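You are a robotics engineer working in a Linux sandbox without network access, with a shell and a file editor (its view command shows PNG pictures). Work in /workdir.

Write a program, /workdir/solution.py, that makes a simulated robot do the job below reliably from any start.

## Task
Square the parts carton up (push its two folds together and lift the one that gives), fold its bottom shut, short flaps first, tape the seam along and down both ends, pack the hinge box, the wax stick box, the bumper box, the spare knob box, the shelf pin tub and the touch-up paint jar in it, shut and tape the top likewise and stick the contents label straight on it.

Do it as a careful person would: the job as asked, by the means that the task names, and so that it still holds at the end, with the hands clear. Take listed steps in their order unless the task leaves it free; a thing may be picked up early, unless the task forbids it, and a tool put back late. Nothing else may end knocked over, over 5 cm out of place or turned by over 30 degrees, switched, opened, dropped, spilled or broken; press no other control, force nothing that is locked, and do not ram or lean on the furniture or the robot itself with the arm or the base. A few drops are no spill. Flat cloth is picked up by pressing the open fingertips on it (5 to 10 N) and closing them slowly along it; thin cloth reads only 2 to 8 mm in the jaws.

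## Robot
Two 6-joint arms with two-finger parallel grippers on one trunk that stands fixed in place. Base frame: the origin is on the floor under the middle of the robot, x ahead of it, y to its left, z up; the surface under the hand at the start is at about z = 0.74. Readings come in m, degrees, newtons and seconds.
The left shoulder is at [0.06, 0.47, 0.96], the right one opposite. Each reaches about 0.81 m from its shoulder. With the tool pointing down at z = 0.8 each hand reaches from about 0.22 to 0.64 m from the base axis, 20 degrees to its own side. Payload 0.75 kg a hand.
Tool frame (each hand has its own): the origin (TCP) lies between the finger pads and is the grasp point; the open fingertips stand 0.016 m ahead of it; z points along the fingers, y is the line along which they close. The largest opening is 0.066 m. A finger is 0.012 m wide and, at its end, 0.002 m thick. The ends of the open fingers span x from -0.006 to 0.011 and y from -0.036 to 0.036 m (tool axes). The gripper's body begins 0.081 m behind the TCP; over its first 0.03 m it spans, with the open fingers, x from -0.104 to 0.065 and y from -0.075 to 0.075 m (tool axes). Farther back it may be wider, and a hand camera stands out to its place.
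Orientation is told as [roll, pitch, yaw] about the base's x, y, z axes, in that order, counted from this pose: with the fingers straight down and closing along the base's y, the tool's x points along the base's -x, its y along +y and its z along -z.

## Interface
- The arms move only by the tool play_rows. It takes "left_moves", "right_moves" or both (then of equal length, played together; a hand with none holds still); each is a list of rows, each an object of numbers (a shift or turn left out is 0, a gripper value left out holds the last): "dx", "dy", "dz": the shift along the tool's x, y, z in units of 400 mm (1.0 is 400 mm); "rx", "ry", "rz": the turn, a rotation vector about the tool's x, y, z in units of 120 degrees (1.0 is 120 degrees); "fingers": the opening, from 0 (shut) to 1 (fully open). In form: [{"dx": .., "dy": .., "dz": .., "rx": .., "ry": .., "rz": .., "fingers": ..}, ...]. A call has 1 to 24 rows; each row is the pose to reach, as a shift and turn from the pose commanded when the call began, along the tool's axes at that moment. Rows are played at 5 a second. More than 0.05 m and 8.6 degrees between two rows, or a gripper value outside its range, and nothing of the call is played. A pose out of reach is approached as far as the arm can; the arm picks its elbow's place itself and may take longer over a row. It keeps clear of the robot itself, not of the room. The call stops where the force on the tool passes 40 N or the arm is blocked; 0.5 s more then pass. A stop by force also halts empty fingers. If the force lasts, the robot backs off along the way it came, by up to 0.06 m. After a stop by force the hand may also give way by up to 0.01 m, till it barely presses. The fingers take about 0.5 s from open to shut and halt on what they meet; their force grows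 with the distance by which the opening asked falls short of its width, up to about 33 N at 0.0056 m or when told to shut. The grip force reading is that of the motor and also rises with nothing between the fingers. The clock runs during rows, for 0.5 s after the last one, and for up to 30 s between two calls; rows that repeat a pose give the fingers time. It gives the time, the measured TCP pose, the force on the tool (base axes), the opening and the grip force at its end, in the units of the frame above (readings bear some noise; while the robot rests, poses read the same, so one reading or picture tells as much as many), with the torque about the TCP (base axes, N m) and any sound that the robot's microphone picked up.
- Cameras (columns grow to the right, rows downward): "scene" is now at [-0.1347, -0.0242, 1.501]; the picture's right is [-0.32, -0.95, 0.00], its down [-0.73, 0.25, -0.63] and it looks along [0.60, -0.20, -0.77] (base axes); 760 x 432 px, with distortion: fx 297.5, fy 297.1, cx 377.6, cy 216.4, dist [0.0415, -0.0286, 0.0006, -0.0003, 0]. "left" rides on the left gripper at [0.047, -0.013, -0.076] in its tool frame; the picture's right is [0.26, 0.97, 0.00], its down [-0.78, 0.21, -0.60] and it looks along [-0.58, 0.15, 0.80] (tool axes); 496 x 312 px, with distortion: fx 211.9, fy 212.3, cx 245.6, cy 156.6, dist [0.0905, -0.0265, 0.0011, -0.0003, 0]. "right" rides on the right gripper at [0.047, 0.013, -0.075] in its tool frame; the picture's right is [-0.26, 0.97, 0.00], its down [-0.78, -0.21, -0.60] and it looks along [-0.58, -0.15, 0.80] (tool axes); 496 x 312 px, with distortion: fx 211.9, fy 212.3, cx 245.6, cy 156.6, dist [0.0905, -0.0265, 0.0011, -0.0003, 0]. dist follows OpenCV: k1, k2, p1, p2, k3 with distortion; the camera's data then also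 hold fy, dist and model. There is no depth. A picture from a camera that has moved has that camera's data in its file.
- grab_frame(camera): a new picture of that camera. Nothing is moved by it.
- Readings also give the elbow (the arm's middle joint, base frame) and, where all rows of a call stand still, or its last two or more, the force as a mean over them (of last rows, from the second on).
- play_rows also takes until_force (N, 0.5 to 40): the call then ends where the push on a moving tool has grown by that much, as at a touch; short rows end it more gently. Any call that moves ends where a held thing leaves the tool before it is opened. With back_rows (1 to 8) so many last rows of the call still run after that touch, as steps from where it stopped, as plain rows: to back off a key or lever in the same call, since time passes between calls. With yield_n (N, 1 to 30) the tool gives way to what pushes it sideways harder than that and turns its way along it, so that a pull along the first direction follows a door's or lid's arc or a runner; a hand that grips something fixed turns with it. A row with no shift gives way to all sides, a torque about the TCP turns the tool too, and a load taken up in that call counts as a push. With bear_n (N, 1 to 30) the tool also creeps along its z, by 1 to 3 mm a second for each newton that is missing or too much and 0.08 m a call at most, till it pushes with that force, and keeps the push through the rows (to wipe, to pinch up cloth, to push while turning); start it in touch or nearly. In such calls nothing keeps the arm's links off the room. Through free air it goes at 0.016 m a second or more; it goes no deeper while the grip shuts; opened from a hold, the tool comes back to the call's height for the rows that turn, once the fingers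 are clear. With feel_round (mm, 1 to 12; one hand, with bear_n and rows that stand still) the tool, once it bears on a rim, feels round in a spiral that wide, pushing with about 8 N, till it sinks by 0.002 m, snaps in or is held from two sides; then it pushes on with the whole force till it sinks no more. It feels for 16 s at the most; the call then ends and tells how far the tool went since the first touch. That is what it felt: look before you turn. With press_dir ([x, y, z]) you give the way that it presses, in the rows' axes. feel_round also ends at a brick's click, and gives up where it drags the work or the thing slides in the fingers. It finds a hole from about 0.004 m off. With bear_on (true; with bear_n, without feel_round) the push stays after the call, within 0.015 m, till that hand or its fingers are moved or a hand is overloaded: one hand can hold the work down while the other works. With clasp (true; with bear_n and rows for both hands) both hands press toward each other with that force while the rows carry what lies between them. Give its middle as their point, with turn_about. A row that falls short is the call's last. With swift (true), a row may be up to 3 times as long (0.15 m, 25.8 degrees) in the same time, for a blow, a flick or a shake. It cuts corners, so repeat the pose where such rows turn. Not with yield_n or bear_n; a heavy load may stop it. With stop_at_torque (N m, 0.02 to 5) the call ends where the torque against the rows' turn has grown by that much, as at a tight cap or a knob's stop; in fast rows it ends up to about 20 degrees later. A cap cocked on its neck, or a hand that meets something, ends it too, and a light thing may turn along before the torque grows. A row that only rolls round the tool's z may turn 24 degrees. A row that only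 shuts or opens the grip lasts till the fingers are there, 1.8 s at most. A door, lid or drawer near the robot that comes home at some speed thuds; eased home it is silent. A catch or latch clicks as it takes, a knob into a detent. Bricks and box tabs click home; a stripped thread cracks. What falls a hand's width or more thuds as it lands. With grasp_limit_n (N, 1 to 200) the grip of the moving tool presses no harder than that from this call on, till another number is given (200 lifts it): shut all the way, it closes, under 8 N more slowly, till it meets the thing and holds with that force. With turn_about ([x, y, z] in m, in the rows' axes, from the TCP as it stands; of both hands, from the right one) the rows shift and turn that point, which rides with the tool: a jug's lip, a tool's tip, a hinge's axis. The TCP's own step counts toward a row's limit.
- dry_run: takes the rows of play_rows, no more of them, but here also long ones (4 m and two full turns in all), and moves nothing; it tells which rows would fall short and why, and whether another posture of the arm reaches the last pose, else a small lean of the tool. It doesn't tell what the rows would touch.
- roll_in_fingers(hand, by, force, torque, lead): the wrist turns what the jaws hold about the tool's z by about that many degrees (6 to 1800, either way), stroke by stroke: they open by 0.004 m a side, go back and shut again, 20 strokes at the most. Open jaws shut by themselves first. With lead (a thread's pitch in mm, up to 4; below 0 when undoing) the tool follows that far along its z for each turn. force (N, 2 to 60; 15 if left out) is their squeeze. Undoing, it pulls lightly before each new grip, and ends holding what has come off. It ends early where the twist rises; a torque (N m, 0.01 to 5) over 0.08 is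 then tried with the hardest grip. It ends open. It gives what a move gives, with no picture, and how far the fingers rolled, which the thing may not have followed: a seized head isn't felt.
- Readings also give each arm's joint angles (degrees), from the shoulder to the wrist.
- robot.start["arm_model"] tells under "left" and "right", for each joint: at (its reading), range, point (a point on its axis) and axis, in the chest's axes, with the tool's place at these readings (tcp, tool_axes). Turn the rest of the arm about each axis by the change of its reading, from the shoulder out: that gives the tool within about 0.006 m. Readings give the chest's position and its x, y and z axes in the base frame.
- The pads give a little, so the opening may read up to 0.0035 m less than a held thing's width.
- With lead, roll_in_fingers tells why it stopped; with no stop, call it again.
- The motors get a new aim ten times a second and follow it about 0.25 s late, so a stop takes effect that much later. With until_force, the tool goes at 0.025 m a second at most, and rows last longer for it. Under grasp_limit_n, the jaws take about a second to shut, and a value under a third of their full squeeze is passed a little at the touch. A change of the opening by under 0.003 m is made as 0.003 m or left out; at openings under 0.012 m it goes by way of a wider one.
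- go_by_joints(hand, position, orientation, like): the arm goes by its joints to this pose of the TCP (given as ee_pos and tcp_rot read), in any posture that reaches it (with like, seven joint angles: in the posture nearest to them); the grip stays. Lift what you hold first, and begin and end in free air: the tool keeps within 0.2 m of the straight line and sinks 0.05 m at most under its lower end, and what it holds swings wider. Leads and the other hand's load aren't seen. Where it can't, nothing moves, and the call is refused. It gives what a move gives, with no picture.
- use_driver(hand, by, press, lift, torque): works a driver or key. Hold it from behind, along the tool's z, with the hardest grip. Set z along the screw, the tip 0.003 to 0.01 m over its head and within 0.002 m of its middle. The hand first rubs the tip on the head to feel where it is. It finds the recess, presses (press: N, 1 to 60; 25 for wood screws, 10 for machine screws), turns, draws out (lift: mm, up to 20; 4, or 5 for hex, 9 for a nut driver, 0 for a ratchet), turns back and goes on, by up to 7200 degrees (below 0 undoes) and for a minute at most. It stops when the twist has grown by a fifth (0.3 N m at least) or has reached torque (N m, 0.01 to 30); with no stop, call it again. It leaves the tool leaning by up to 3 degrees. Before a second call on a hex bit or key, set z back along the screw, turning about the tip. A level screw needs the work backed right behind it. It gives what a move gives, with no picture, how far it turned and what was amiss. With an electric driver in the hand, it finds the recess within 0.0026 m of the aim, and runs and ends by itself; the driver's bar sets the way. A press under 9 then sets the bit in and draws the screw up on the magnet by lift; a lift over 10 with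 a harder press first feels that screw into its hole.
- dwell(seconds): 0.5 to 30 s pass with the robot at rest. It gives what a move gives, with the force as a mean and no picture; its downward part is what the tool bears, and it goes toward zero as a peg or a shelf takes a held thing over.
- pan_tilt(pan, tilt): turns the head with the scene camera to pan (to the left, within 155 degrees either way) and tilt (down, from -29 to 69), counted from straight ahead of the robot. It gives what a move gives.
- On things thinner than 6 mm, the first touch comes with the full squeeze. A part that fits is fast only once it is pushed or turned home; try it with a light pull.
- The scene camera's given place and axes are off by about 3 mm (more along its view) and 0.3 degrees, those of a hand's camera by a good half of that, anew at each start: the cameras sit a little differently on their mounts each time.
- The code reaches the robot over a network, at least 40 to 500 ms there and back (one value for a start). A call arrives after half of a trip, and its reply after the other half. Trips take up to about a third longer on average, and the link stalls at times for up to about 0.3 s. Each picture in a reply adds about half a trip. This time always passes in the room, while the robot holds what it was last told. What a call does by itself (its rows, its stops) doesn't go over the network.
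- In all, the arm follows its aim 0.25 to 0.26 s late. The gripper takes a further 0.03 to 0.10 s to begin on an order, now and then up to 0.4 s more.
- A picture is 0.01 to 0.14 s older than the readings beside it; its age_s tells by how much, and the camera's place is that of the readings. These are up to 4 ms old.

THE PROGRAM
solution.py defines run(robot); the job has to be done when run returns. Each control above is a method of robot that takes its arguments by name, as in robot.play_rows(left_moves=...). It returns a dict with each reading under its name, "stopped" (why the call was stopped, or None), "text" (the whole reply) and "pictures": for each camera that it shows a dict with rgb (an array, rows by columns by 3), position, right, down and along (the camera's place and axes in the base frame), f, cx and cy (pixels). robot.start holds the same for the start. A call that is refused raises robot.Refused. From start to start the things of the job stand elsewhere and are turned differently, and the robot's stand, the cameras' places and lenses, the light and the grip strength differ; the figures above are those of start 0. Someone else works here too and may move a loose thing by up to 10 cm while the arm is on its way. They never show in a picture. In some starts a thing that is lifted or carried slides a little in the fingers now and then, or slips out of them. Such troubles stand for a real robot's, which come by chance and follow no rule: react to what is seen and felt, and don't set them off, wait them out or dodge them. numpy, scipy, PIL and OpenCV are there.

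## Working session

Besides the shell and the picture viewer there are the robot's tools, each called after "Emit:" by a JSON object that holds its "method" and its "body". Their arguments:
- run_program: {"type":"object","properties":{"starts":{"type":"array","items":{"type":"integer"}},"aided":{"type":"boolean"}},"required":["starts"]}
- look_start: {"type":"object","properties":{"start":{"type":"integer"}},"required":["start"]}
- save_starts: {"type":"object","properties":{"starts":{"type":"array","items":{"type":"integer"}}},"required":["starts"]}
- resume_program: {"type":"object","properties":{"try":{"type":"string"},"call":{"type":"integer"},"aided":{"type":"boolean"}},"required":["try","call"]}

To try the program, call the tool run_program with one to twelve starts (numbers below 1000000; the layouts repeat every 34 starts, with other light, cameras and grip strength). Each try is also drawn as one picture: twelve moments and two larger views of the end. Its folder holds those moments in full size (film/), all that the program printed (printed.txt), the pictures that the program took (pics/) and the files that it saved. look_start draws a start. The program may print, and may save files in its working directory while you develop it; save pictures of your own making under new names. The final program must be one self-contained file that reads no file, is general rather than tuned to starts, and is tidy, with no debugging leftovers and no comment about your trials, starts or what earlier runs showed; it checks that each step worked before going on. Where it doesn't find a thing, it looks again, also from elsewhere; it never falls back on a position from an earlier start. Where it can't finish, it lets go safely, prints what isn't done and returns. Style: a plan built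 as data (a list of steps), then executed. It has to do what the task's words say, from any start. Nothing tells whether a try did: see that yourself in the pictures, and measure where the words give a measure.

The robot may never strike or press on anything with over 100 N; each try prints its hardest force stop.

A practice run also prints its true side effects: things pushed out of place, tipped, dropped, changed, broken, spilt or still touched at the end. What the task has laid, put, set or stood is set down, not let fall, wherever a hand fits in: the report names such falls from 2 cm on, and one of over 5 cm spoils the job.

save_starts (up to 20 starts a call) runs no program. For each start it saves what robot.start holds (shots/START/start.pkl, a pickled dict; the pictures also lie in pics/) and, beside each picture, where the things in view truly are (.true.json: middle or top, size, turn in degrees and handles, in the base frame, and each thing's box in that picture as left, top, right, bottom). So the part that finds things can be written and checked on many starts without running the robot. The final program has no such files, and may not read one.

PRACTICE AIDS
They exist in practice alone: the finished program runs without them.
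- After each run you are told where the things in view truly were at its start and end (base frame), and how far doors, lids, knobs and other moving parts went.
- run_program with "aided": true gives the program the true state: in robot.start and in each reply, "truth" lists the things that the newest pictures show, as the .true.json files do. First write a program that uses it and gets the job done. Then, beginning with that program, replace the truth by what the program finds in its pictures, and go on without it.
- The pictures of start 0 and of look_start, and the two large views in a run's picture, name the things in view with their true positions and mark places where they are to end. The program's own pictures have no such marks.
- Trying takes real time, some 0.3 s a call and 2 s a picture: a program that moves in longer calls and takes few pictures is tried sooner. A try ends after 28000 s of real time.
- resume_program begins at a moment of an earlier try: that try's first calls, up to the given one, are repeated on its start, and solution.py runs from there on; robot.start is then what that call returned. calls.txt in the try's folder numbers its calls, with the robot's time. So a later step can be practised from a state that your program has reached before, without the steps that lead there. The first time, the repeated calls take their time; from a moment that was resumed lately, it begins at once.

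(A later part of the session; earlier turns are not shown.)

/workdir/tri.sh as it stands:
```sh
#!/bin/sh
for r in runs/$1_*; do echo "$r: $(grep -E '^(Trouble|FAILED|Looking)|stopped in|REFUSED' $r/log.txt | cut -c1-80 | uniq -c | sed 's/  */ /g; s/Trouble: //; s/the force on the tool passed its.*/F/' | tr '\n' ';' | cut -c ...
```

Emit:
{"method": "run_program", "body": {"starts": [22,56,27,61,29,63,54,55,57,58,60,62], "aided": true}}

```text
start 22: the program ran to its end; ended at 1950 s after 890 calls; force stops 0; side effects: none; picture: runs/102_start22/film.png
truly, at the start (base frame, m): parts carton middle [0.526, -0.312, 0.742], turned -89.0 degrees; hinge box middle [0.345, -0.003, 0.76], turned 71.0 degrees; parts carton inside top [0.481, -0.312, 0.828], turned -89.0 degrees; wax stick box middle [0.345, -0.095, 0.751], turned -174.0 degrees; bumper box middle [0.419, 0.058, 0.75], turned -85.0 degrees; spare knob box middle [0.43, -0.069, 0.76], turned -89.0 degrees; shelf pin tub middle [0.507, 0.064, 0.757], turned -160.0 degrees; touch-up paint jar middle [0.505, -0.099, 0.761], turned -157.0 degrees; contents label middle [0.626, -0.056, 0.815], turned -55.0 degrees; parts carton left bottom flap middle [0.435, -0.278, 0.749], turned to 0.0 degrees (shut 90.0, open 0.0); parts carton front bottom flap middle [0.432, -0.313, 0.742], turned to 0.0 degrees (shut 90.0, open 0.0); green light lead middle [0.396, 0.17, 0.743]; parts carton left wall middle [0.525, -0.277, 0.749], turned to 2.0 degrees (shut 90.0, open 0.0); green plug middle [0.506, 0.122, 0.747], turned -90.0 degrees; parts carton back bottom flap middle [0.434, -0.483, 0.752], turned to 0.0 degrees (shut 90.0, open 0.0); parts carton back wall middle [0.528, -0.482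, 0.752], turned to 178.0 degrees (shut 90.0, open 0.0)
truly, at the end (base frame, m): parts carton middle [0.451, -0.072, 0.792], turned -90.0 degrees; contents label middle [0.412, -0.071, 0.845], turned 0.0 degrees; red tape gun middle [0.49, -0.701, 0.769], turned 3.0 degrees
truly, parts that move: parts carton left bottom flap turns from 90 (shut) to 0 (open) degrees: 0 at the start, 0 to 138.9 on the way, 89.7 at the end; parts carton front bottom flap turns from 90 (shut) to 0 (open) degrees: 0 at the start, 0 to 90.3 on the way, 90 at the end; parts carton left wall turns from 90 (shut) to 0 (open) degrees: 2 at the start, 2 to 135 on the way, 89.7 at the end; parts carton back bottom flap turns from 90 (shut) to 0 (open) degrees: 0 at the start, 0 to 90.3 on the way, 90 at the end; parts carton back wall turns from 90 (shut) to 0 (open) degrees: 178 at the start, 45 to 178 on the way, 90.3 at the end; parts carton right bottom flap turns from 90 (shut) to 0 (open) degrees: -0 at the start, -0 to 139.6 on the way, 89.7 at the end; parts carton left top flap turns from 90 (shut) to 0 (open) degrees: 0 at the start, 0 to 138.7 on the way, 90 at the end; parts carton back top flap turns from 90 (shut) to 0 (open) degrees: 0 at the start, 0 to 90.3 on the way, 89.7 at the end

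start 56: the program ran to its end; ended at 1750 s after 883 calls; force stops 0; side effects: none; picture: runs/102_start56/film.png
truly, at the start (base frame, m): parts carton middle [0.526, -0.312, 0.742], turned -89.0 degrees; hinge box middle [0.345, -0.003, 0.76], turned 71.0 degrees; parts carton inside top [0.481, -0.312, 0.828], turned -89.0 degrees; wax stick box middle [0.345, -0.095, 0.751], turned -174.0 degrees; bumper box middle [0.419, 0.058, 0.75], turned -85.0 degrees; spare knob box middle [0.43, -0.069, 0.76], turned -89.0 degrees; shelf pin tub middle [0.507, 0.064, 0.757], turned -160.0 degrees; touch-up paint jar middle [0.505, -0.099, 0.761], turned -157.0 degrees; contents label middle [0.626, -0.056, 0.815], turned -55.0 degrees; green light lead middle [0.396, 0.17, 0.743]; green plug middle [0.506, 0.122, 0.747], turned -90.0 degrees; parts carton back bottom flap middle [0.434, -0.483, 0.752], turned to 0.0 degrees (shut 90.0, open 0.0); parts carton front bottom flap middle [0.432, -0.313, 0.742], turned to 0.0 degrees (shut 90.0, open 0.0); green plug middle [0.506, 0.218, 0.747], turned -90.0 degrees; parts carton left bottom flap middle [0.435, -0.278, 0.749], turned to 0.0 degrees (shut 90.0, open 0.0); parts carton back wall middle [0.528, -0.482, 0.752], turned to 178.0 degrees (shut 90.0, open 0.0)
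truly, at the end (base frame, m): parts carton middle [0.453, -0.069, 0.792], turned -89.0 degrees; contents label middle [0.411, -0.071, 0.845], turned 0.0 degrees; red tape gun middle [0.486, -0.699, 0.769], turned 2.0 degrees
truly, parts that move: parts carton back bottom flap turns from 90 (shut) to 0 (open) degrees: 0 at the start, 0 to 90.3 on the way, 90 at the end; parts carton front bottom flap turns from 90 (shut) to 0 (open) degrees: 0 at the start, 0 to 90.3 on the way, 90 at the end; parts carton left bottom flap turns from 90 (shut) to 0 (open) degrees: 0 at the start, 0 to 138.9 on the way, 89.7 at the end; parts carton back wall turns from 90 (shut) to 0 (open) degrees: 178 at the start, 45 to 178 on the way, 90.2 at the end; parts carton right bottom flap turns from 90 (shut) to 0 (open) degrees: -0 at the start, -0 to 139.6 on the way, 89.7 at the end; parts carton left wall turns from 90 (shut) to 0 (open) degrees: 2 at the start, 2 to 135 on the way, 89.8 at the end; parts carton left top flap turns from 90 (shut) to 0 (open) degrees: 0 at the start, 0 to 139 on the way, 90 at the end; parts carton back top flap turns from 90 (shut) to 0 (open) degrees: 0 at the start, 0 to 90.3 on the way, 89.7 at the end

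start 27: the program ran to its end; ended at 1686 s after 860 calls; force stops 0; side effects: none; picture: runs/102_start27/film.png
truly, at the start (base frame, m): hinge box middle [0.33, 0.043, 0.76], turned -85.0 degrees; parts carton inside top [0.475, -0.275, 0.828], turned -93.0 degrees; wax stick box middle [0.433, -0.079, 0.751], turned -156.0 degrees; bumper box middle [0.473, 0.076, 0.75], turned -55.0 degrees; spare knob box middle [0.561, 0.102, 0.76], turned 97.0 degrees; shelf pin tub middle [0.53, -0.052, 0.757], turned 33.0 degrees; touch-up paint jar middle [0.314, -0.038, 0.761], turned 8.0 degrees; contents label middle [0.618, -0.044, 0.815], turned -82.0 degrees; parts carton left bottom flap middle [0.432, -0.237, 0.749], turned to 0.0 degrees (shut 90.0, open 0.0); parts carton front bottom flap middle [0.426, -0.272, 0.742], turned to 0.0 degrees (shut 90.0, open 0.0); green light lead middle [0.396, 0.22, 0.743]; green plug middle [0.506, 0.172, 0.747], turned -90.0 degrees; parts carton left wall middle [0.522, -0.242, 0.749], turned to 2.0 degrees (shut 90.0, open 0.0); parts carton back bottom flap middle [0.416, -0.441, 0.752], turned to 0.0 degrees (shut 90.0, open 0.0); green plug middle [0.506, 0.268, 0.747], turned -90.0 degrees; parts carton right bottom flap middle [0.418, -0.477, 0.745], turned to -0.0 degrees (shut 90.0, open 0.0)
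truly, at the end (base frame, m): parts carton middle [0.469, -0.101, 0.792], turned -65.0 degrees; contents label middle [0.434, -0.12, 0.845], turned -155.0 degrees
truly, parts that move: parts carton left bottom flap turns from 90 (shut) to 0 (open) degrees: 0 at the start, 0 to 139 on the way, 89.7 at the end; parts carton front bottom flap turns from 90 (shut) to 0 (open) degrees: 0 at the start, 0 to 90.3 on the way, 90 at the end; parts carton left wall turns from 90 (shut) to 0 (open) degrees: 2 at the start, 2 to 135 on the way, 89.7 at the end; parts carton back bottom flap turns from 90 (shut) to 0 (open) degrees: 0 at the start, 0 to 90.3 on the way, 90 at the end; parts carton right bottom flap turns from 90 (shut) to 0 (open) degrees: -0 at the start, -0 to 139.6 on the way, 89.7 at the end; parts carton left top flap turns from 90 (shut) to 0 (open) degrees: 0 at the start, 0 to 138.8 on the way, 90 at the end; parts carton front top flap turns from 90 (shut) to 0 (open) degrees: 0 at the start, -1.3 to 90.3 on the way, 90.3 at the end; parts carton back wall turns from 90 (shut) to 0 (open) degrees: 178 at the start, 45 to 178 on the way, 90.3 at the end

start 61: the program ran to its end; ended at 1630 s after 883 calls; force stops 0; side effects: none; picture: runs/102_start61/film.png
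truly, at the start (base frame, m): hinge box middle [0.33, 0.043, 0.76], turned -85.0 degrees; parts carton inside top [0.475, -0.275, 0.828], turned -93.0 degrees; wax stick box middle [0.433, -0.079, 0.751], turned -156.0 degrees; bumper box middle [0.473, 0.077, 0.75], turned -55.0 degrees; spare knob box middle [0.561, 0.103, 0.76], turned 97.0 degrees; shelf pin tub middle [0.53, -0.052, 0.757], turned 33.0 degrees; touch-up paint jar middle [0.314, -0.038, 0.761], turned 8.0 degrees; contents label middle [0.618, -0.044, 0.815], turned -82.0 degrees; parts carton back bottom flap middle [0.416, -0.441, 0.752], turned to 0.0 degrees (shut 90.0, open 0.0); parts carton front bottom flap middle [0.426, -0.272, 0.742], turned to 0.0 degrees (shut 90.0, open 0.0); parts carton left bottom flap middle [0.432, -0.237, 0.749], turned to 0.0 degrees (shut 90.0, open 0.0); blue plug middle [0.506, 0.453, 0.747], turned -90.0 degrees; parts carton back wall middle [0.51, -0.447, 0.752], turned to 178.0 degrees (shut 90.0, open 0.0); parts carton left wall middle [0.522, -0.242, 0.749], turned to 2.0 degrees (shut 90.0, open 0.0); blue light lead middle [0.396, 0.405, 0.743]; parts carton back top flap middle [0.603, -0.452, 0.752], turned to 0.0 degrees (shut 90.0, open 0.0)
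truly, at the end (base frame, m): parts carton middle [0.428, -0.057, 0.792], turned -91.0 degrees; parts carton inside top [0.341, -0.056, 0.748], turned -91.0 degrees; contents label middle [0.39, -0.055, 0.845], turned -1.0 degrees
truly, parts that move: parts carton back bottom flap turns from 90 (shut) to 0 (open) degrees: 0 at the start, 0 to 90.3 on the way, 90 at the end; parts carton front bottom flap turns from 90 (shut) to 0 (open) degrees: 0 at the start, 0 to 90.3 on the way, 90 at the end; parts carton left bottom flap turns from 90 (shut) to 0 (open) degrees: 0 at the start, 0 to 138.9 on the way, 89.7 at the end; parts carton back wall turns from 90 (shut) to 0 (open) degrees: 178 at the start, 45 to 178 on the way, 90.3 at the end; parts carton left wall turns from 90 (shut) to 0 (open) degrees: 2 at the start, 2 to 135 on the way, 89.7 at the end; parts carton back top flap turns from 90 (shut) to 0 (open) degrees: 0 at the start, 0 to 90.3 on the way, 89.8 at the end; parts carton left top flap turns from 90 (shut) to 0 (open) degrees: 0 at the start, 0 to 138.9 on the way, 90 at the end; parts carton right bottom flap turns from 90 (shut) to 0 (open) degrees: -0 at the start, -0 to 139.8 on the way, 89.7 at the end

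start 29: the program ran to its end; ended at 1612 s after 868 calls; force stops 1, the hardest at 40 N; side effects: none; picture: runs/102_start29/film.png
truly, at the start (base frame, m): parts carton middle [0.422, -0.206, 0.742], turned -85.0 degrees; hinge box middle [0.339, 0.066, 0.76], turned 59.0 degrees; parts carton inside top [0.377, -0.21, 0.828], turned -85.0 degrees; wax stick box middle [0.515, 0.031, 0.751], turned 165.0 degrees; bumper box middle [0.444, 0.112, 0.75], turned -176.0 degrees; spare knob box middle [0.358, -0.045, 0.76], turned 0.0 degrees; shelf pin tub middle [0.654, 0.091, 0.757], turned 50.0 degrees; touch-up paint jar middle [0.495, -0.045, 0.761], turned -90.0 degrees; contents label middle [0.614, -0.05, 0.815], turned -87.0 degrees; parts carton left wall middle [0.419, -0.171, 0.749], turned to 2.0 degrees (shut 90.0, open 0.0); parts carton front bottom flap middle [0.328, -0.214, 0.742], turned to 0.0 degrees (shut 90.0, open 0.0); parts carton left bottom flap middle [0.329, -0.179, 0.749], turned to 0.0 degrees (shut 90.0, open 0.0); parts carton back wall middle [0.436, -0.376, 0.752], turned to 178.0 degrees (shut 90.0, open 0.0); parts carton back bottom flap middle [0.342, -0.383, 0.752], turned to 0.0 degrees (shut 90.0, open 0.0); parts carton left top flap middle [0.508, -0.164, 0.749], turned to 0.0 degrees (shut 90.0, open 0.0); parts carton front top flap middle [0.515, -0.199, 0.742], turned to 0.0 degrees (shut 90.0, open 0.0)
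truly, at the end (base frame, m): parts carton middle [0.462, -0.104, 0.792], turned -68.0 degrees; contents label middle [0.424, -0.121, 0.845], turned -158.0 degrees; red tape gun middle [0.486, -0.67, 0.769], turned 7.0 degrees
truly, parts that move: parts carton left wall turns from 90 (shut) to 0 (open) degrees: 2 at the start, 2 to 135 on the way, 89.8 at the end; parts carton front bottom flap turns from 90 (shut) to 0 (open) degrees: 0 at the start, 0 to 90.3 on the way, 90 at the end; parts carton left bottom flap turns from 90 (shut) to 0 (open) degrees: 0 at the start, 0 to 138.9 on the way, 89.7 at the end; parts carton back wall turns from 90 (shut) to 0 (open) degrees: 178 at the start, 45 to 178 on the way, 90.2 at the end; parts carton back bottom flap turns from 90 (shut) to 0 (open) degrees: 0 at the start, 0 to 90.3 on the way, 90 at the end; parts carton left top flap turns from 90 (shut) to 0 (open) degrees: 0 at the start, 0 to 138.7 on the way, 90 at the end; parts carton front top flap turns from 90 (shut) to 0 (open) degrees: 0 at the start, -1.4 to 90.3 on the way, 90.3 at the end; parts carton back top flap turns from 90 (shut) to 0 (open) degrees: 0 at the start, -0.9 to 90.3 on the way, 89.8 at the end

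start 63: the program ran to its end; ended at 1839 s after 863 calls; force stops 0; side effects: none; picture: runs/102_start63/film.png
truly, at the start (base frame, m): parts carton middle [0.422, -0.206, 0.742], turned -85.0 degrees; hinge box middle [0.339, 0.066, 0.76], turned 59.0 degrees; parts carton inside top [0.377, -0.21, 0.828], turned -85.0 degrees; wax stick box middle [0.515, 0.031, 0.751], turned 165.0 degrees; bumper box middle [0.444, 0.112, 0.75], turned -176.0 degrees; spare knob box middle [0.358, -0.045, 0.76], turned 0.0 degrees; shelf pin tub middle [0.654, 0.091, 0.757], turned 50.0 degrees; touch-up paint jar middle [0.495, -0.045, 0.761], turned -90.0 degrees; contents label middle [0.614, -0.05, 0.815], turned -87.0 degrees; parts carton back bottom flap middle [0.342, -0.383, 0.752], turned to 0.0 degrees (shut 90.0, open 0.0); parts carton back wall middle [0.436, -0.376, 0.752], turned to 178.0 degrees (shut 90.0, open 0.0); parts carton front bottom flap middle [0.328, -0.214, 0.742], turned to 0.0 degrees (shut 90.0, open 0.0); parts carton left bottom flap middle [0.329, -0.179, 0.749], turned to 0.0 degrees (shut 90.0, open 0.0); parts carton left wall middle [0.419, -0.171, 0.749], turned to 2.0 degrees (shut 90.0, open 0.0); green light lead middle [0.396, 0.22, 0.743]; parts carton back top flap middle [0.529, -0.368, 0.752], turned to 0.0 degrees (shut 90.0, open 0.0)
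truly, at the end (base frame, m): parts carton middle [0.427, -0.097, 0.792], turned -97.0 degrees; contents label middle [0.389, -0.091, 0.845], turned -6.0 degrees; red tape gun middle [0.484, -0.669, 0.769], turned 4.0 degrees
truly, parts that move: parts carton back bottom flap turns from 90 (shut) to 0 (open) degrees: 0 at the start, 0 to 90.3 on the way, 90 at the end; parts carton back wall turns from 90 (shut) to 0 (open) degrees: 178 at the start, 45 to 178 on the way, 90.2 at the end; parts carton front bottom flap turns from 90 (shut) to 0 (open) degrees: 0 at the start, 0 to 90.3 on the way, 90 at the end; parts carton left bottom flap turns from 90 (shut) to 0 (open) degrees: 0 at the start, 0 to 138.9 on the way, 89.7 at the end; parts carton left wall turns from 90 (shut) to 0 (open) degrees: 2 at the start, 2 to 135 on the way, 89.8 at the end; parts carton back top flap turns from 90 (shut) to 0 (open) degrees: 0 at the start, -0.2 to 90.3 on the way, 89.7 at the end; parts carton left top flap turns from 90 (shut) to 0 (open) degrees: 0 at the start, 0 to 139 on the way, 90 at the end; parts carton front top flap turns from 90 (shut) to 0 (open) degrees: 0 at the start, -1.1 to 90.3 on the way, 90.3 at the end

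start 54: the program ran to its end; ended at 1679 s after 862 calls; force stops 0; side effects: none; picture: runs/102_start54/film.png
truly, at the start (base frame, m): hinge box middle [0.368, 0.155, 0.76], turned 14.0 degrees; parts carton inside top [0.489, -0.212, 0.828], turned -113.0 degrees; wax stick box middle [0.337, 0.041, 0.751], turned -106.0 degrees; bumper box middle [0.414, 0.069, 0.75], turned 113.0 degrees; spare knob box middle [0.416, -0.021, 0.76], turned 94.0 degrees; shelf pin tub middle [0.451, 0.167, 0.757], turned -9.0 degrees; touch-up paint jar middle [0.58, -0.045, 0.761], turned 127.0 degrees; contents label middle [0.545, 0.09, 0.815], turned -102.0 degrees; parts carton back bottom flap middle [0.376, -0.348, 0.752], turned to 0.0 degrees (shut 90.0, open 0.0); parts carton back wall middle [0.463, -0.385, 0.752], turned to 178.0 degrees (shut 90.0, open 0.0); parts carton front bottom flap middle [0.444, -0.192, 0.742], turned to 0.0 degrees (shut 90.0, open 0.0); parts carton left bottom flap middle [0.461, -0.162, 0.749], turned to 0.0 degrees (shut 90.0, open 0.0); parts carton back top flap middle [0.549, -0.422, 0.752], turned to 0.0 degrees (shut 90.0, open 0.0); parts carton left wall middle [0.544, -0.197, 0.749], turned to 2.0 degrees (shut 90.0, open 0.0); parts carton front top flap middle [0.616, -0.266, 0.742], turned to 0.0 degrees (shut 90.0, open 0.0); parts carton left top flap middle [0.626, -0.233, 0.749], turned to 0.0 degrees (shut 90.0, open 0.0)
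truly, at the end (base frame, m): parts carton middle [0.471, -0.101, 0.792], turned -64.0 degrees; contents label middle [0.434, -0.12, 0.845], turned -155.0 degrees; red tape gun middle [0.475, -0.647, 0.769], turned 7.0 degrees
truly, parts that move: parts carton back bottom flap turns from 90 (shut) to 0 (open) degrees: 0 at the start, 0 to 90.3 on the way, 90 at the end; parts carton back wall turns from 90 (shut) to 0 (open) degrees: 178 at the start, 45 to 178 on the way, 90.4 at the end; parts carton front bottom flap turns from 90 (shut) to 0 (open) degrees: 0 at the start, 0 to 90.3 on the way, 90 at the end; parts carton left bottom flap turns from 90 (shut) to 0 (open) degrees: 0 at the start, 0 to 139.2 on the way, 89.7 at the end; parts carton back top flap turns from 90 (shut) to 0 (open) degrees: 0 at the start, 0 to 90.3 on the way, 89.7 at the end; parts carton left wall turns from 90 (shut) to 0 (open) degrees: 2 at the start, 2 to 135 on the way, 89.6 at the end; parts carton front top flap turns from 90 (shut) to 0 (open) degrees: 0 at the start, -0.7 to 90.3 on the way, 90.3 at the end; parts carton left top flap turns from 90 (shut) to 0 (open) degrees: 0 at the start, 0 to 138.9 on the way, 90 at the end

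start 55: the program ran to its end; ended at 1586 s after 861 calls; force stops 0; side effects: none; picture: runs/102_start55/film.png
truly, at the start (base frame, m): hinge box middle [0.336, 0.104, 0.76], turned -146.0 degrees; parts carton inside top [0.412, -0.169, 0.828], turned -103.0 degrees; wax stick box middle [0.406, 0.012, 0.751], turned -18.0 degrees; bumper box middle [0.592, 0.226, 0.75], turned 179.0 degrees; spare knob box middle [0.425, 0.096, 0.76], turned -93.0 degrees; shelf pin tub middle [0.456, 0.173, 0.757], turned -74.0 degrees; touch-up paint jar middle [0.383, 0.203, 0.761], turned -90.0 degrees; contents label middle [0.605, 0.077, 0.815], turned -69.0 degrees; parts carton left bottom flap middle [0.376, -0.125, 0.749], turned to 0.0 degrees (shut 90.0, open 0.0); parts carton front bottom flap middle [0.364, -0.158, 0.742], turned to 0.0 degrees (shut 90.0, open 0.0); green light lead middle [0.396, 0.32, 0.743]; green plug middle [0.506, 0.272, 0.747], turned -90.0 degrees; parts carton left wall middle [0.463, -0.145, 0.749], turned to 2.0 degrees (shut 90.0, open 0.0); parts carton back bottom flap middle [0.326, -0.324, 0.752], turned to 0.0 degrees (shut 90.0, open 0.0); label feeder middle [0.629, 0.086, 0.777], turned -69.0 degrees; green plug middle [0.506, 0.368, 0.747], turned -90.0 degrees
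truly, at the end (base frame, m): parts carton middle [0.428, -0.068, 0.792], turned -90.0 degrees; contents label middle [0.388, -0.069, 0.845], turned 0.0 degrees; red tape gun middle [0.471, -0.571, 0.769], turned -5.0 degrees
truly, parts that move: parts carton left bottom flap turns from 90 (shut) to 0 (open) degrees: 0 at the start, 0 to 139.1 on the way, 89.7 at the end; parts carton front bottom flap turns from 90 (shut) to 0 (open) degrees: 0 at the start, 0 to 90.3 on the way, 90 at the end; parts carton left wall turns from 90 (shut) to 0 (open) degrees: 2 at the start, 2 to 135 on the way, 89.7 at the end; parts carton back bottom flap turns from 90 (shut) to 0 (open) degrees: 0 at the start, 0 to 90.3 on the way, 90 at the end; parts carton left top flap turns from 90 (shut) to 0 (open) degrees: 0 at the start, 0 to 138.7 on the way, 90 at the end; parts carton front top flap turns from 90 (shut) to 0 (open) degrees: 0 at the start, -0.5 to 90.3 on the way, 90.2 at the end; parts carton back wall turns from 90 (shut) to 0 (open) degrees: 178 at the start, 45 to 178 on the way, 90.3 at the end; parts carton back top flap turns from 90 (shut) to 0 (open) degrees: 0 at the start, -0.3 to 90.3 on the way, 89.8 at the end

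start 57: the program ran to its end; ended at 1660 s after 789 calls; force stops 0; side effects: none; picture: runs/102_start57/film.png
truly, at the start (base frame, m): parts carton middle [0.405, -0.194, 0.742], turned -83.0 degrees; hinge box middle [0.385, 0.181, 0.76], turned -176.0 degrees; parts carton inside top [0.36, -0.2, 0.828], turned -83.0 degrees; wax stick box middle [0.357, -0.009, 0.751], turned 66.0 degrees; bumper box middle [0.526, 0.173, 0.75], turned -17.0 degrees; spare knob box middle [0.422, 0.098, 0.76], turned 81.0 degrees; shelf pin tub middle [0.513, 0.091, 0.757], turned -105.0 degrees; touch-up paint jar middle [0.478, 0.019, 0.761], turned 136.0 degrees; contents label middle [0.637, 0.129, 0.815], turned -118.0 degrees; parts carton left bottom flap middle [0.311, -0.17, 0.749], turned to 0.0 degrees (shut 90.0, open 0.0); parts carton front bottom flap middle [0.311, -0.206, 0.742], turned to 0.0 degrees (shut 90.0, open 0.0); parts carton left wall middle [0.4, -0.159, 0.749], turned to 2.0 degrees (shut 90.0, open 0.0); green light lead middle [0.396, 0.32, 0.743]; green plug middle [0.506, 0.272, 0.747], turned -90.0 degrees; parts carton left top flap middle [0.49, -0.148, 0.749], turned to 0.0 degrees (shut 90.0, open 0.0); parts carton front top flap middle [0.498, -0.183, 0.742], turned to 0.0 degrees (shut 90.0, open 0.0)
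truly, at the end (base frame, m): parts carton middle [0.469, -0.1, 0.792], turned -64.0 degrees
truly, parts that move: parts carton left bottom flap turns from 90 (shut) to 0 (open) degrees: 0 at the start, 0 to 139.1 on the way, 89.7 at the end; parts carton front bottom flap turns from 90 (shut) to 0 (open) degrees: 0 at the start, 0 to 90.3 on the way, 90 at the end; parts carton left wall turns from 90 (shut) to 0 (open) degrees: 2 at the start, 2 to 135 on the way, 89.8 at the end; parts carton left top flap turns from 90 (shut) to 0 (open) degrees: 0 at the start, 0 to 138.9 on the way, 90 at the end; parts carton front top flap turns from 90 (shut) to 0 (open) degrees: 0 at the start, -0.9 to 90.3 on the way, 90.3 at the end; parts carton back bottom flap turns from 90 (shut) to 0 (open) degrees: 0 at the start, 0 to 90.3 on the way, 90 at the end; parts carton back wall turns from 90 (shut) to 0 (open) degrees: 178 at the start, 45 to 178 on the way, 90.2 at the end; parts carton back top flap turns from 90 (shut) to 0 (open) degrees: 0 at the start, 0 to 90.3 on the way, 89.8 at the end

start 58: the program ran to its end; ended at 1935 s after 926 calls; force stops 0; side effects: none; picture: runs/102_start58/film.png
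truly, at the start (base frame, m): parts carton middle [0.47, -0.26, 0.742], turned -90.0 degrees; hinge box middle [0.345, 0.065, 0.76], turned -92.0 degrees; parts carton inside top [0.425, -0.26, 0.828], turned -90.0 degrees; wax stick box middle [0.346, -0.078, 0.751], turned -123.0 degrees; bumper box middle [0.544, 0.112, 0.75], turned -158.0 degrees; spare knob box middle [0.439, 0.103, 0.76], turned 92.0 degrees; shelf pin tub middle [0.561, -0.105, 0.757], turned 72.0 degrees; touch-up paint jar middle [0.415, 0.038, 0.761], turned -56.0 degrees; contents label middle [0.59, 0.005, 0.815], turned -90.0 degrees; parts carton front bottom flap middle [0.376, -0.26, 0.742], turned to 0.0 degrees (shut 90.0, open 0.0); parts carton left bottom flap middle [0.38, -0.225, 0.749], turned to 0.0 degrees (shut 90.0, open 0.0); parts carton back bottom flap middle [0.376, -0.43, 0.752], turned to 0.0 degrees (shut 90.0, open 0.0); parts carton left wall middle [0.47, -0.225, 0.749], turned to 2.0 degrees (shut 90.0, open 0.0); parts carton back wall middle [0.47, -0.43, 0.752], turned to 178.0 degrees (shut 90.0, open 0.0); green light lead middle [0.396, 0.22, 0.743]; green plug middle [0.506, 0.172, 0.747], turned -90.0 degrees
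truly, at the end (base frame, m): parts carton middle [0.471, -0.099, 0.792], turned -64.0 degrees; contents label middle [0.432, -0.119, 0.845], turned -155.0 degrees; red tape gun middle [0.496, -0.69, 0.769], turned 10.0 degrees
truly, parts that move: parts carton front bottom flap turns from 90 (shut) to 0 (open) degrees: 0 at the start, 0 to 90.3 on the way, 90 at the end; parts carton left bottom flap turns from 90 (shut) to 0 (open) degrees: 0 at the start, 0 to 139.5 on the way, 89.7 at the end; parts carton back bottom flap turns from 90 (shut) to 0 (open) degrees: 0 at the start, 0 to 90.3 on the way, 90 at the end; parts carton left wall turns from 90 (shut) to 0 (open) degrees: 2 at the start, 2 to 135 on the way, 89.6 at the end; parts carton back wall turns from 90 (shut) to 0 (open) degrees: 178 at the start, 45 to 178 on the way, 90.4 at the end; parts carton left top flap turns from 90 (shut) to 0 (open) degrees: 0 at the start, 0 to 138.7 on the way, 90 at the end; parts carton front top flap turns from 90 (shut) to 0 (open) degrees: 0 at the start, -0.9 to 90.3 on the way, 90.3 at the end; parts carton back top flap turns from 90 (shut) to 0 (open) degrees: 0 at the start, 0 to 90.3 on the way, 89.8 at the end

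start 60: the program ran to its end; ended at 2076 s after 945 calls; force stops 1, the hardest at 40 N; side effects: none; picture: runs/102_start60/film.png
truly, at the start (base frame, m): parts carton middle [0.358, -0.29, 0.742], turned -73.0 degrees; hinge box middle [0.338, 0.092, 0.76], turned -132.0 degrees; parts carton inside top [0.316, -0.303, 0.829], turned -73.0 degrees; wax stick box middle [0.292, -0.063, 0.751], turned 122.0 degrees; bumper box middle [0.374, -0.018, 0.75], turned -66.0 degrees; spare knob box middle [0.55, 0.096, 0.76], turned 48.0 degrees; shelf pin tub middle [0.461, 0.009, 0.757], turned 174.0 degrees; touch-up paint jar middle [0.451, -0.103, 0.761], turned 8.0 degrees; contents label middle [0.601, -0.04, 0.815], turned -74.0 degrees; green plug middle [0.456, 0.172, 0.747], turned -90.0 degrees; green light lead middle [0.346, 0.22, 0.743]; parts carton left top flap middle [0.434, -0.23, 0.749], turned to 0.0 degrees (shut 90.0, open 0.0); label feeder middle [0.626, -0.033, 0.777], turned -74.0 degrees; parts carton left wall middle [0.348, -0.257, 0.749], turned to 2.0 degrees (shut 90.0, open 0.0); parts carton back wall middle [0.408, -0.453, 0.752], turned to 178.0 degrees (shut 90.0, open 0.0); parts carton back bottom flap middle [0.318, -0.48, 0.752], turned to 0.0 degrees (shut 90.0, open 0.0)
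truly, at the end (base frame, m): parts carton middle [0.428, -0.094, 0.792], turned -96.0 degrees; contents label middle [0.386, -0.089, 0.845], turned -5.0 degrees; red tape gun middle [0.432, -0.661, 0.769], turned 8.0 degrees
truly, parts that move: parts carton left top flap turns from 90 (shut) to 0 (open) degrees: 0 at the start, 0 to 138.9 on the way, 90 at the end; parts carton left wall turns from 90 (shut) to 0 (open) degrees: 2 at the start, 2 to 135 on the way, 89.8 at the end; parts carton back wall turns from 90 (shut) to 0 (open) degrees: 178 at the start, 45 to 178 on the way, 90.2 at the end; parts carton back bottom flap turns from 90 (shut) to 0 (open) degrees: 0 at the start, 0 to 90.3 on the way, 90 at the end; parts carton front top flap turns from 90 (shut) to 0 (open) degrees: 0 at the start, -0.6 to 90.3 on the way, 90.3 at the end; parts carton left bottom flap turns from 90 (shut) to 0 (open) degrees: 0 at the start, 0 to 139 on the way, 89.7 at the end; parts carton front bottom flap turns from 90 (shut) to 0 (open) degrees: 0 at the start, 0 to 90.3 on the way, 90 at the end; parts carton back top flap turns from 90 (shut) to 0 (open) degrees: 0 at the start, 0 to 90.3 on the way, 89.7 at the end

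start 62: the program ran to its end; ended at 1750 s after 946 calls; force stops 0; side effects: none; picture: runs/102_start62/film.png
truly, at the start (base frame, m): parts carton middle [0.457, -0.32, 0.742], turned -92.0 degrees; hinge box middle [0.314, 0.054, 0.76], turned -93.0 degrees; parts carton inside top [0.413, -0.318, 0.828], turned -92.0 degrees; wax stick box middle [0.311, -0.107, 0.751], turned -70.0 degrees; bumper box middle [0.408, -0.006, 0.75], turned 95.0 degrees; spare knob box middle [0.474, 0.013, 0.76], turned -89.0 degrees; shelf pin tub middle [0.477, -0.121, 0.757], turned 67.0 degrees; touch-up paint jar middle [0.38, 0.067, 0.761], turned 2.0 degrees; contents label middle [0.572, -0.046, 0.815], turned -95.0 degrees; green plug middle [0.456, 0.122, 0.747], turned -90.0 degrees; green light lead middle [0.346, 0.17, 0.743]; parts carton left bottom flap middle [0.369, -0.281, 0.749], turned to 0.0 degrees (shut 90.0, open 0.0); parts carton front bottom flap middle [0.363, -0.316, 0.742], turned to 0.0 degrees (shut 90.0, open 0.0); label feeder middle [0.598, -0.048, 0.777], turned -95.0 degrees; parts carton left wall middle [0.459, -0.285, 0.749], turned to 2.0 degrees (shut 90.0, open 0.0); green plug middle [0.456, 0.218, 0.747], turned -90.0 degrees
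truly, at the end (base frame, m): parts carton middle [0.401, -0.089, 0.792], turned -103.0 degrees; parts carton inside top [0.317, -0.069, 0.748], turned -103.0 degrees; contents label middle [0.362, -0.073, 0.845], turned -12.0 degrees; red tape gun middle [0.416, -0.687, 0.769], turned 9.0 degrees
truly, parts that move: parts carton left bottom flap turns from 90 (shut) to 0 (open) degrees: 0 at the start, 0 to 139.3 on the way, 89.7 at the end; parts carton front bottom flap turns from 90 (shut) to 0 (open) degrees: 0 at the start, 0 to 90.3 on the way, 90 at the end; parts carton left wall turns from 90 (shut) to 0 (open) degrees: 2 at the start, 2 to 135 on the way, 89.6 at the end; parts carton back bottom flap turns from 90 (shut) to 0 (open) degrees: 0 at the start, 0 to 90.3 on the way, 90 at the end; parts carton left top flap turns from 90 (shut) to 0 (open) degrees: 0 at the start, 0 to 139 on the way, 90 at the end; parts carton back wall turns from 90 (shut) to 0 (open) degrees: 178 at the start, 45 to 178 on the way, 90.4 at the end; parts carton back top flap turns from 90 (shut) to 0 (open) degrees: 0 at the start, 0 to 90.3 on the way, 89.6 at the end; parts carton right bottom flap turns from 90 (shut) to 0 (open) degrees: -0 at the start, -0 to 139.8 on the way, 89.7 at the end
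```

```bash
cd /workdir; ./tri.sh 102 | cut -c1-420; for n in 22 56 27 61 29 63 54 55 57 58 60 62; do echo "$n $(sed -n '/== 23/,$p' runs/102_start$n/log.txt | grep 'turn\|pivot\|label at\|Trouble\|FAILED\|goal' | tr '\n' ';' | tr -s ' ' | cut -c1-300)"; done; sed -n '/== 23/,$p' runs/102_start57/log.txt | cut -c1-200 | head -70
```

```text
runs/102_start22: 
runs/102_start27: 
runs/102_start29:  1 >> REFUSED 142 go_by_joints it found no way there; nothing moved [ -25. 4.; 1 the fingers missed the shelf pin tub; 1 >> 231 ['stopped in row 3 (left hand): F; 1 the hands do not bear on the carton's folds;
runs/102_start54:  1 >> REFUSED 159 go_by_joints it found no way there; nothing moved [ -22. 13.;
runs/102_start55:  1 the fingers missed the shelf pin tub;
runs/102_start56:  1 the fingers missed the wax stick box;
runs/102_start57: 
runs/102_start58:  1 >> 815 ['heard: thud', 'stopped in row 23 (right hand): the held thing left t; 1 something slipped out of the right hand;
runs/102_start60:  1 the fingers missed the bumper box; 1 >> 232 ['stopped in row 4 (left hand): F; 1 the tape does not run along the whole seam and down both ends;
runs/102_start61: 
runs/102_start62:  1 >> REFUSED 202 go_by_joints it found no way there; nothing moved [ -20. -0.; 1 the carton does not stay open;
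runs/102_start63:  1 >> REFUSED 140 go_by_joints it found no way there; nothing moved [ -25. 4.; 1 >> REFUSED 486 go_by_joints it found no way there; nothing moved [ 51. -7. ;
22  goal [ 0.365 -0.07 0.792] -90; turn right -40; label pivot 1.3908099859795509 1.0; label at [-0.0003 0.0475 0. ] -0.6528212240244216;
56  goal [ 0.365 -0.07 0.792] -90; turn right -40; label pivot 0.7990726625316494 1.0; label at [0.0015 0.0447 0. ] -0.12323331363360523;
27  turn left -45; label pivot 0.9805848442931214 0.9583333333333334; label at [0.0012 0.0469 0. ] -0.24524884972912275;
61  goal [ 0.341 -0.055 0.792] -90; turn right -45; label pivot 1.0858023006047899 1.0; label at [-0.0009 0.0484 0. ] -0.6915373100351729;
29  turn left -45; label pivot 0.8626631907400535 0.9583333333333334; label at [0.0007 0.0451 0. ] -0.12325869560295644;
63  goal [ 0.341 -0.085 0.792] -96; turn right -55; label pivot 0.5909965719686789 1.0; label at [-0.0006 0.0484 0. ] 0.03265001371610765;
54  turn left -25; label pivot -0.07441641337823215 0.96; label at [-0.0004 0.0454 0. ] -0.5445274664171222;
55  goal [ 0.341 -0.07 0.792] -90; turn right -45; label pivot 0.37221920489635474 1.0; label at [0.0012 0.0466 0. ] -0.2964817774544457;
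57  turn left -35; label pivot -0.037965722352748685 1.0; label at [0.0009 0.0429 0. ] -0.5408035454956419;
58  turn left -35; label pivot 0.5423688677363354 0.9615384615384616; label at [0.0004 0.0428 0. ] -1.5450120853134166;
60  goal [ 0.341 -0.085 0.792] -96; turn right -50; label pivot 0.2669895103119364 1.0; label at [0.0005 0.0447 0. ] 0.3197755000656173;
62  goal [ 0.329 -0.07 0.792] -102; turn right -65; label pivot 3.8981260646228963 1.0; label at [-0.0054 0.0457 0. ] 1.679387203151009;
== 23 lay the label on t=1541 real 1561
#735 see label [-1. -1.] 0 [0.71 0.95]
#738 see carton at [ 0.392 -0.141] -63.5 sh 1 fl [90. 90.] [0.96]
  best 0.0175 7
#739 see carton at [ 0.392 -0.141] -63.5 sh 1 fl [90. 90.] [0.98]
  best 0.0175 7
  turn left -35
#742 see label [-0. -1.] -0 [0.72 1.  ]
#745 see label [-1. -1.] -0 [0.71 0.95]
#751  l p[0.595 0.175 0.817] e[ 1. -1. -1.] dq[-0.   0.3 -0.4  0.2  0.1 -0.3] F[ 6. -0. -5.] o0.0235
#753 label u-182 a330 z79 yaw35 tilt29 [ 51. 106.]
#756 see carton at [ 0.392 -0.14 ] -63.4 sh 1 fl [90. 90.] err [ 0. -2.  0.] 0.5 sh 1.3 true 90 90 90 [0.99]
#758 see carton at [ 0.392 -0.141] -63.3 sh 1 fl [90. 90.] err [ 0. -2. -0.] 0.6 sh 1.3 true 90 90 90 90 [0.95]
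#758 label u10 a47 z88 yaw-2 tilt26 [ 62. 112.]
  label pivot -0.037965722352748685 1.0
#763 label u1 a44 z11 yaw-2 tilt9 [ 1. 20.]
#763  l p[ 0.424 -0.06   0.861] e[-0. -2.  5.] dq[-0.1 -0.3 -0.4  0.2  0.3 -1. ] F[-3.  3.  4.] o0.0003
#767 label u1 a44 z11 yaw-1 tilt13 [ 1. 20.]
#770 label u0 a44 z3 yaw-1 tilt4 [1. 5.]
KEEP 23 lay the label on time 1618.6 n 770
== 24 press the label on, straight t=1619 real 1646
#773 label u0 a44 z2 yaw-1 tilt0 [1. 2.]
#775 label u0 a44 z2 yaw-1 tilt0 [1. 2.]
#777 label u0 a44 z2 yaw-1 tilt0 [1. 2.]
#779 label u0 a44 z2 yaw-1 tilt0 [1. 2.]
#784 see carton at [ 0.392 -0.141] -63.5 sh 1 fl [90. 90.] [0.99]
#784 label u0 a44 z2 yaw-1 tilt0 [1. 2.]
#785 see label on the carton  [0.93 1.  ]
  label at [0.0009 0.0429 0.    ] -0.5408035454956419
KEEP 24 press the label on, straight time 1653.7 n 785
```

```bash
cd /workdir && for n in 29 55 56 60; do echo "--- $n"; grep -B7 -A5 "fingers missed" runs/102_start$n/log.txt | cut -c1-140 | grep -v "!!"; done; echo; grep -B45 "tape does not run" runs/102_start60/log.txt | cut -c1-150 | grep -v '!!'
```

```text
--- 29
KEEP 6 set the items aside time 299.0 n 170
== 7 set the items aside t=299 real 333
  grip left 0.0073 -20 [  0. -50.   0.] [0.52  0.505 0.74 ] 0
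#177 see shelf pin tub [-1. -2.] 0 [0.52 0.71]
#180 pick l p[0.653 0.091 0.761] e[-0.  2.  1.] dq[ 0.1 -0.4  0.7  0.5 -0.1 -0.5] F[-4.  4.  2.] o0.0606
  there shelf pin tub False
  width 0.0
Trouble: the fingers missed the shelf pin tub
#185 see hinge box [-4. -3.] 1 [0.66 0.92]
#185 see wax stick box [-0. -2.] 3 [0.65 0.87]
#185 see bumper box [ 0. -1.] -0 [0.72 0.73]
#185 see spare knob box [ 0. -1.] -84 [0.79 0.84]
#185 see shelf pin tub [ 0. -1.] 0 [0.95 0.98]
--- 55
KEEP 3 set the items aside time 194.3 n 112
== 4 set the items aside t=194 real 231
  grip left 0.014 0 [0. 0. 0.] [0.34 0.41 0.74] 0
#116 see shelf pin tub [-2. -2.] 0 [0.49 1.  ]
#118 pick l p[0.454 0.173 0.76 ] e[-1.  1.  0.] dq[ 0.1 -0.  -0.   0.1  0.5 -0.2] F[-9.  8.  0.] o0.061
  there shelf pin tub False
  width 0.0
Trouble: the fingers missed the shelf pin tub
#123 see hinge box [ 1. -2.] 1 [0.82 0.9 ]
#123 see wax stick box [-1. -2.] 0 [0.71 0.71]
#123 see bumper box [ 2. -1.] -1 [0.58 0.66]
#123 see spare knob box [ 0. -2.] 88 [0.73 0.81]
#123 see shelf pin tub [ 1. -1.] 0 [0.89 0.01]
--- 56
  there wax stick box True
  width 0.0308
  grip left 0.014 0 [0. 0. 0.] [0.385 0.545 0.74 ] 0
#165 see wax stick box [-2. -1.] -0 [0.86 0.88]
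#167 pick l p[0.361 0.019 0.759] e[ 0.  0. -1.] dq[ 0.   0.   0.2  0.1 -0.3 -0. ] F[  6. -10.  -0.] o0.052
  there wax stick box False
  width 0.0
Trouble: the fingers missed the wax stick box
#172 see hinge box [-3. -1.] 4 [0.79 0.94]
#172 see wax stick box [-2. -1.] -0 [0.76 0.05]
#172 see bumper box [-1.  0.] 0 [0.57 0.68]
#172 see spare knob box [-1. -1.] 1 [0.83 0.83]
#172 see shelf pin tub [-2. -0.] 0 [0.94 0.93]
--- 60
KEEP 3 set the items aside time 227.1 n 112
== 4 set the items aside t=227 real 247
  grip left 0.0132 -65 [  0. -15.   0.] [0.295 0.685 0.74 ] 0
#117 see bumper box [-2. -2.] 0 [0.83 0.96]
#121 pick l p[ 0.372 -0.02   0.76 ] e[-0.  0.  0.] dq[ 0.   0.  -0.   0.   0.2 -0. ] F[-1.  2.  0.] o0.0601
  there bumper box False
  width 0.0
Trouble: the fingers missed the bumper box
#126 see hinge box [-2. -1.] 3 [0.93 0.95]
#126 see wax stick box [ 0. -0.] 0 [0.78 0.82]
#126 see bumper box [ 0. -1.] 2 [0.64 0.  ]
#126 see spare knob box [0. 0.] -87 [0.81 0.87]
#126 see shelf pin tub [ 1. -1.] 0 [0.89 0.95]

#342 press l p[ 0.345 -0.047  0.946] e[1. 2. 2.] dq[ 0.1 -0.5  0.4  0.2 -0.2 -0.2] F[ 5. -7. 15.] o0.0644
#342  C[0.298, -0.155, 0.876] y-66 t90 lb=90 bb=90 fb=90 rb=90 lw=90 
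#343 see carton at [ 0.377 -0.122] -65.9 sh 2 fl [90. 90.] err [-0. -1.  1.] 0.2 sh 1.6 true 90 90 90 90 [0.91]
  gun grip [0.054 0.    0.004] [ 0.  -2.2  0. ] 0.7
   true   [0.0547 0.     0.0049] [ 0.  -4.1 -0. ]
348 r(169,4,-22) lean -66 e[-2.  1. -3.] F[-2.  0. -6.] o0.022
349 r(161,3,-50) lean -65 e[-0.  1.  1.] F[ 2. -1. -6.] o0.022
350 r(141,3,-59) lean -65 e[-1.  0.  1.] F[-2. -3. -3.] o0.022
351 r(132,-1,-61) lean -65 e[-2. -1.  0.] F[ 3. -1. -5.] o0.022
   >> 352 ['heard: rip']
352 r(132,1,-15) lean -64 e[-3. -1. -3.] F[ 3. -1. -9.] o0.022
353 r(148,3,17) lean -38 e[-1.  2.  0.] F[ 0.  2. -8.] o0.022
354 r(110,4,28) lean 0 e[-0.  2.  3.] F[-0.  3. -6.] o0.022
   >> 356 ['heard: rip']
356 r(109,2,13) lean -0 e[ 1. -0. -1.] F[ 0.  2. -0.] o0.022
   >> 357 ['heard: rip, rip']
357 r(34,0,12) lean 6 e[ 1.  0. -1.] F[-0.  2.  1.] o0.022
#363 press l p[ 0.41  -0.022  0.936] e[-0.  2. -2.] dq[ 0.1 -0.   0.5  0.1 -0.1  0.1] F[-6.  4. 12.] o0.0
#363  C[0.297, -0.154, 0.876] y-66 t90 lb=90 bb=90 fb=90 rb=90 lw=90 
  gun grip [0.0551 0.     0.0009] [ 0.  -4.2  0. ] 0.67
   true   [0.055  0.     0.0045] [-0.  -3.9  0. ]
   >> 366 ['heard: rip, rip, rip']
366 r(-103,-3,12) lean 11 e[ 2. -2.  0.] F[0. 0. 1.] o0.022
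367 r(-115,-3,28) lean 24 e[ 1. -2.  3.] F[ 6. -4. -6.] o0.022
368 r(-151,-6,18) lean 55 e[ 1. -3.  6.] F[ 6. -2. -4.] o0.022
369 r(-148,-4,-9) lean 69 e[-1. -3.  7.] F[-10.   4.  -4.] o0.022
   >> 372 ['heard: snap, rip']
372 r(-138,0,-33) lean 65 e[  2.   3. -13.] F[-12.   4.  -8.] o0.023
   >> 373 ['heard: rip']
373 r(-140,2,-81) lean 64 e[ 3.  2. -2.] F[ 0. -2. -4.] o0.0234
374 r(-157,1,-86) lean 54 e[  0.   2. -12.] F[-4.  1. -8.] o0.0234
375 r(-170,1,-50) lean 36 e[ -3.   1. -10.] F[-6.  4. -6.] o0.0234
376 r(-175,2,-21) lean 24 e[ -3.   1. -10.] F[-3.  2. -7.] o0.0234
377 r(-182,1,17) lean 14 e[-3.  2. -9.] F[ 0.  0. -6.] o0.0234
   >> 378 ['heard: snap']
378 r(-181,2,61) lean 4 e[-3.  3. -8.] F[-3.  2. -6.] o0.0234
  tilt 8
  gun grip [0.0514 0.     0.0086] [ 0.  -2.4 -0. ] 0.61
   true   [0.0511 0.     0.004 ] [ 0.  -5.1 -0. ]
  tilt 10
#389  r p[ 0.396 -0.665  0.785] e[-2.  2. -1.] dq[ 0.2 -0.   0.4 -0.2 -0.2 -0. ] F[-4.  3. -4.] o0.022
#396 see carton at [ 0.376 -0.121] -65.9 sh 2 fl [90. 90.] [0.95]
  tape [0.8, 0.8, 0.8, 0.8, 0.8, 0.2, 0.0]
  tape [0.1, 0.4, 0.7, 0.7, 0.8, 0.4, 0.1]
Trouble: the tape does not run along the whole seam and down both ends
```

```bash
cd /workdir && grep -B12 -A22 "slipped out of the right" runs/102_start58/log.txt | cut -c1-190 | grep -v '!!'
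```

```text
805 r(-136,-5,-19) lean 64 e[ 0. -2. -8.] F[-7.  1. -6.] o0.022
   >> 806 ['heard: rip']
806 r(-135,0,-48) lean 65 e[ 1. -1.  3.] F[ 1. -4. -2.] o0.022
   >> 807 ['heard: snap, rip']
807 r(-148,-4,-56) lean 55 e[  2.  -1. -11.] F[-2.  1. -8.] o0.0221
808 r(-151,9,-39) lean 42 e[-0. -0. -7.] F[-4.  2. -6.] o0.0217
809 r(-154,9,-14) lean 30 e[ 0.  0. -8.] F[-3.  1. -9.] o0.0217
810 r(-159,8,21) lean 20 e[-1. -1. -7.] F[ 0.  1. -6.] o0.0217
   >> 811 ['heard: snap']
811 r(-158,9,60) lean 11 e[-1. -0. -7.] F[-0. -1. -7.] o0.0217
  tilt 8
   >> 815 ['heard: thud', 'stopped in row 23 (right hand): the held thing left the tool; the commanded pose is now the measured one']
Trouble: something slipped out of the right hand
  fallen [(-90, -21, 31, 0.86), (-90, -21, 31, 0.86), (-90, -21, 31, 0.86), (0, 0, 26, 0.67), (90, 7, 18, 0.63), (90, 7, 38, 0.62), (90, 7, 38, 0.58)] [ 0.3574 -0.6646  0.7727]
#822 see tape gun [-1.  0.] -1 [0.86]
  fallen [(-90, -21, 32, 0.81), (-90, -21, 32, 0.81), (-90, -21, 32, 0.81), (-90, -21, 32, 0.81), (-90, -21, 32, 0.81), (-90, -21, 32, 0.81), (90, 7, 32, 0.58)] [ 0.3573 -0.6656  0.7727]
#825 see tape gun [-1. -1.] -0 [0.81]
#828 see carton at [ 0.393 -0.139] -63.5 sh 1 fl [90. 90.] err [-139.   21.    0.] 71.1 sh 0.3 true [0.88]
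#829 see carton at [ 0.393 -0.139] -63.5 sh 1 fl [90. 90.] err [-139.   21.    0.] 71.1 sh 0.4 true [0.88]
#830 see carton at [ 0.393 -0.139] -63.5 sh 1 fl [90. 90.] err [-139.   21.    0.] 71.1 sh 0.4 true [0.88]
#831 see carton at [ 0.393 -0.139] -63.5 sh 1 fl [90. 90.] err [-139.   21.    0.] 71.1 sh 0.4 true [0.89]
  tape [0.7, 0.6, 0.7, 0.7, 0.7, 0.9, 0.8]
  tape [0.8, 0.8, 0.7, 0.6, 0.8, 0.8, 0.8]
KEEP 21 tape the top time 1731.7 n 837
== 22 put the tape gun back t=1732 real 1833
  fallen [(-90, -21, 31, 0.88), (-90, -21, 31, 0.86), (-90, -21, 31, 0.86), (90, 7, 39, 0.62), (90, 7, 38, 0.6), (90, 7, 18, 0.59), (0, 0, 25, 0.59)] [ 0.3579 -0.6645  0.7727]
#841 see tape gun [-0.  0.] -1 [0.88]
  fallen [(-90, -21, 32, 0.82), (-90, -21, 32, 0.82), (-90, -21, 32, 0.82), (-90, -21, 32, 0.82), (-90, -21, 32, 0.81), (-90, -21, 32, 0.81), (90, 7, 32, 0.58)] [ 0.3575 -0.6657  0.7727]
#844 see tape gun [-1. -1.] -0 [0.82]
  best 0.018 0
  righting [ 0.39   -0.6055  0.7809] 21.0 -28 [  27.    8. -146.]
  gun 0.0461
#852  r p[ 0.447 -0.606  0.792] e[ 1. -1.  1.] dq[ 0.2 -0.2 -0.3 -0.4 -0.1  1.1] F[ 0. -0. -5.] o0.0458
  fallen [(0, 0, 31, 0.98), (0, 0, 31, 0.98), (0, 0, 31, 0.98), (-90, -21, 54, 0.9), (-90, -21, 56, 0.79), (-90, -21, 59, 0.77), (180, 0, 53, 0.67)] [ 0.4097 -0.7134  0.769 ]
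#857 see tape gun [-1.  1.] -1 [0.98]
```

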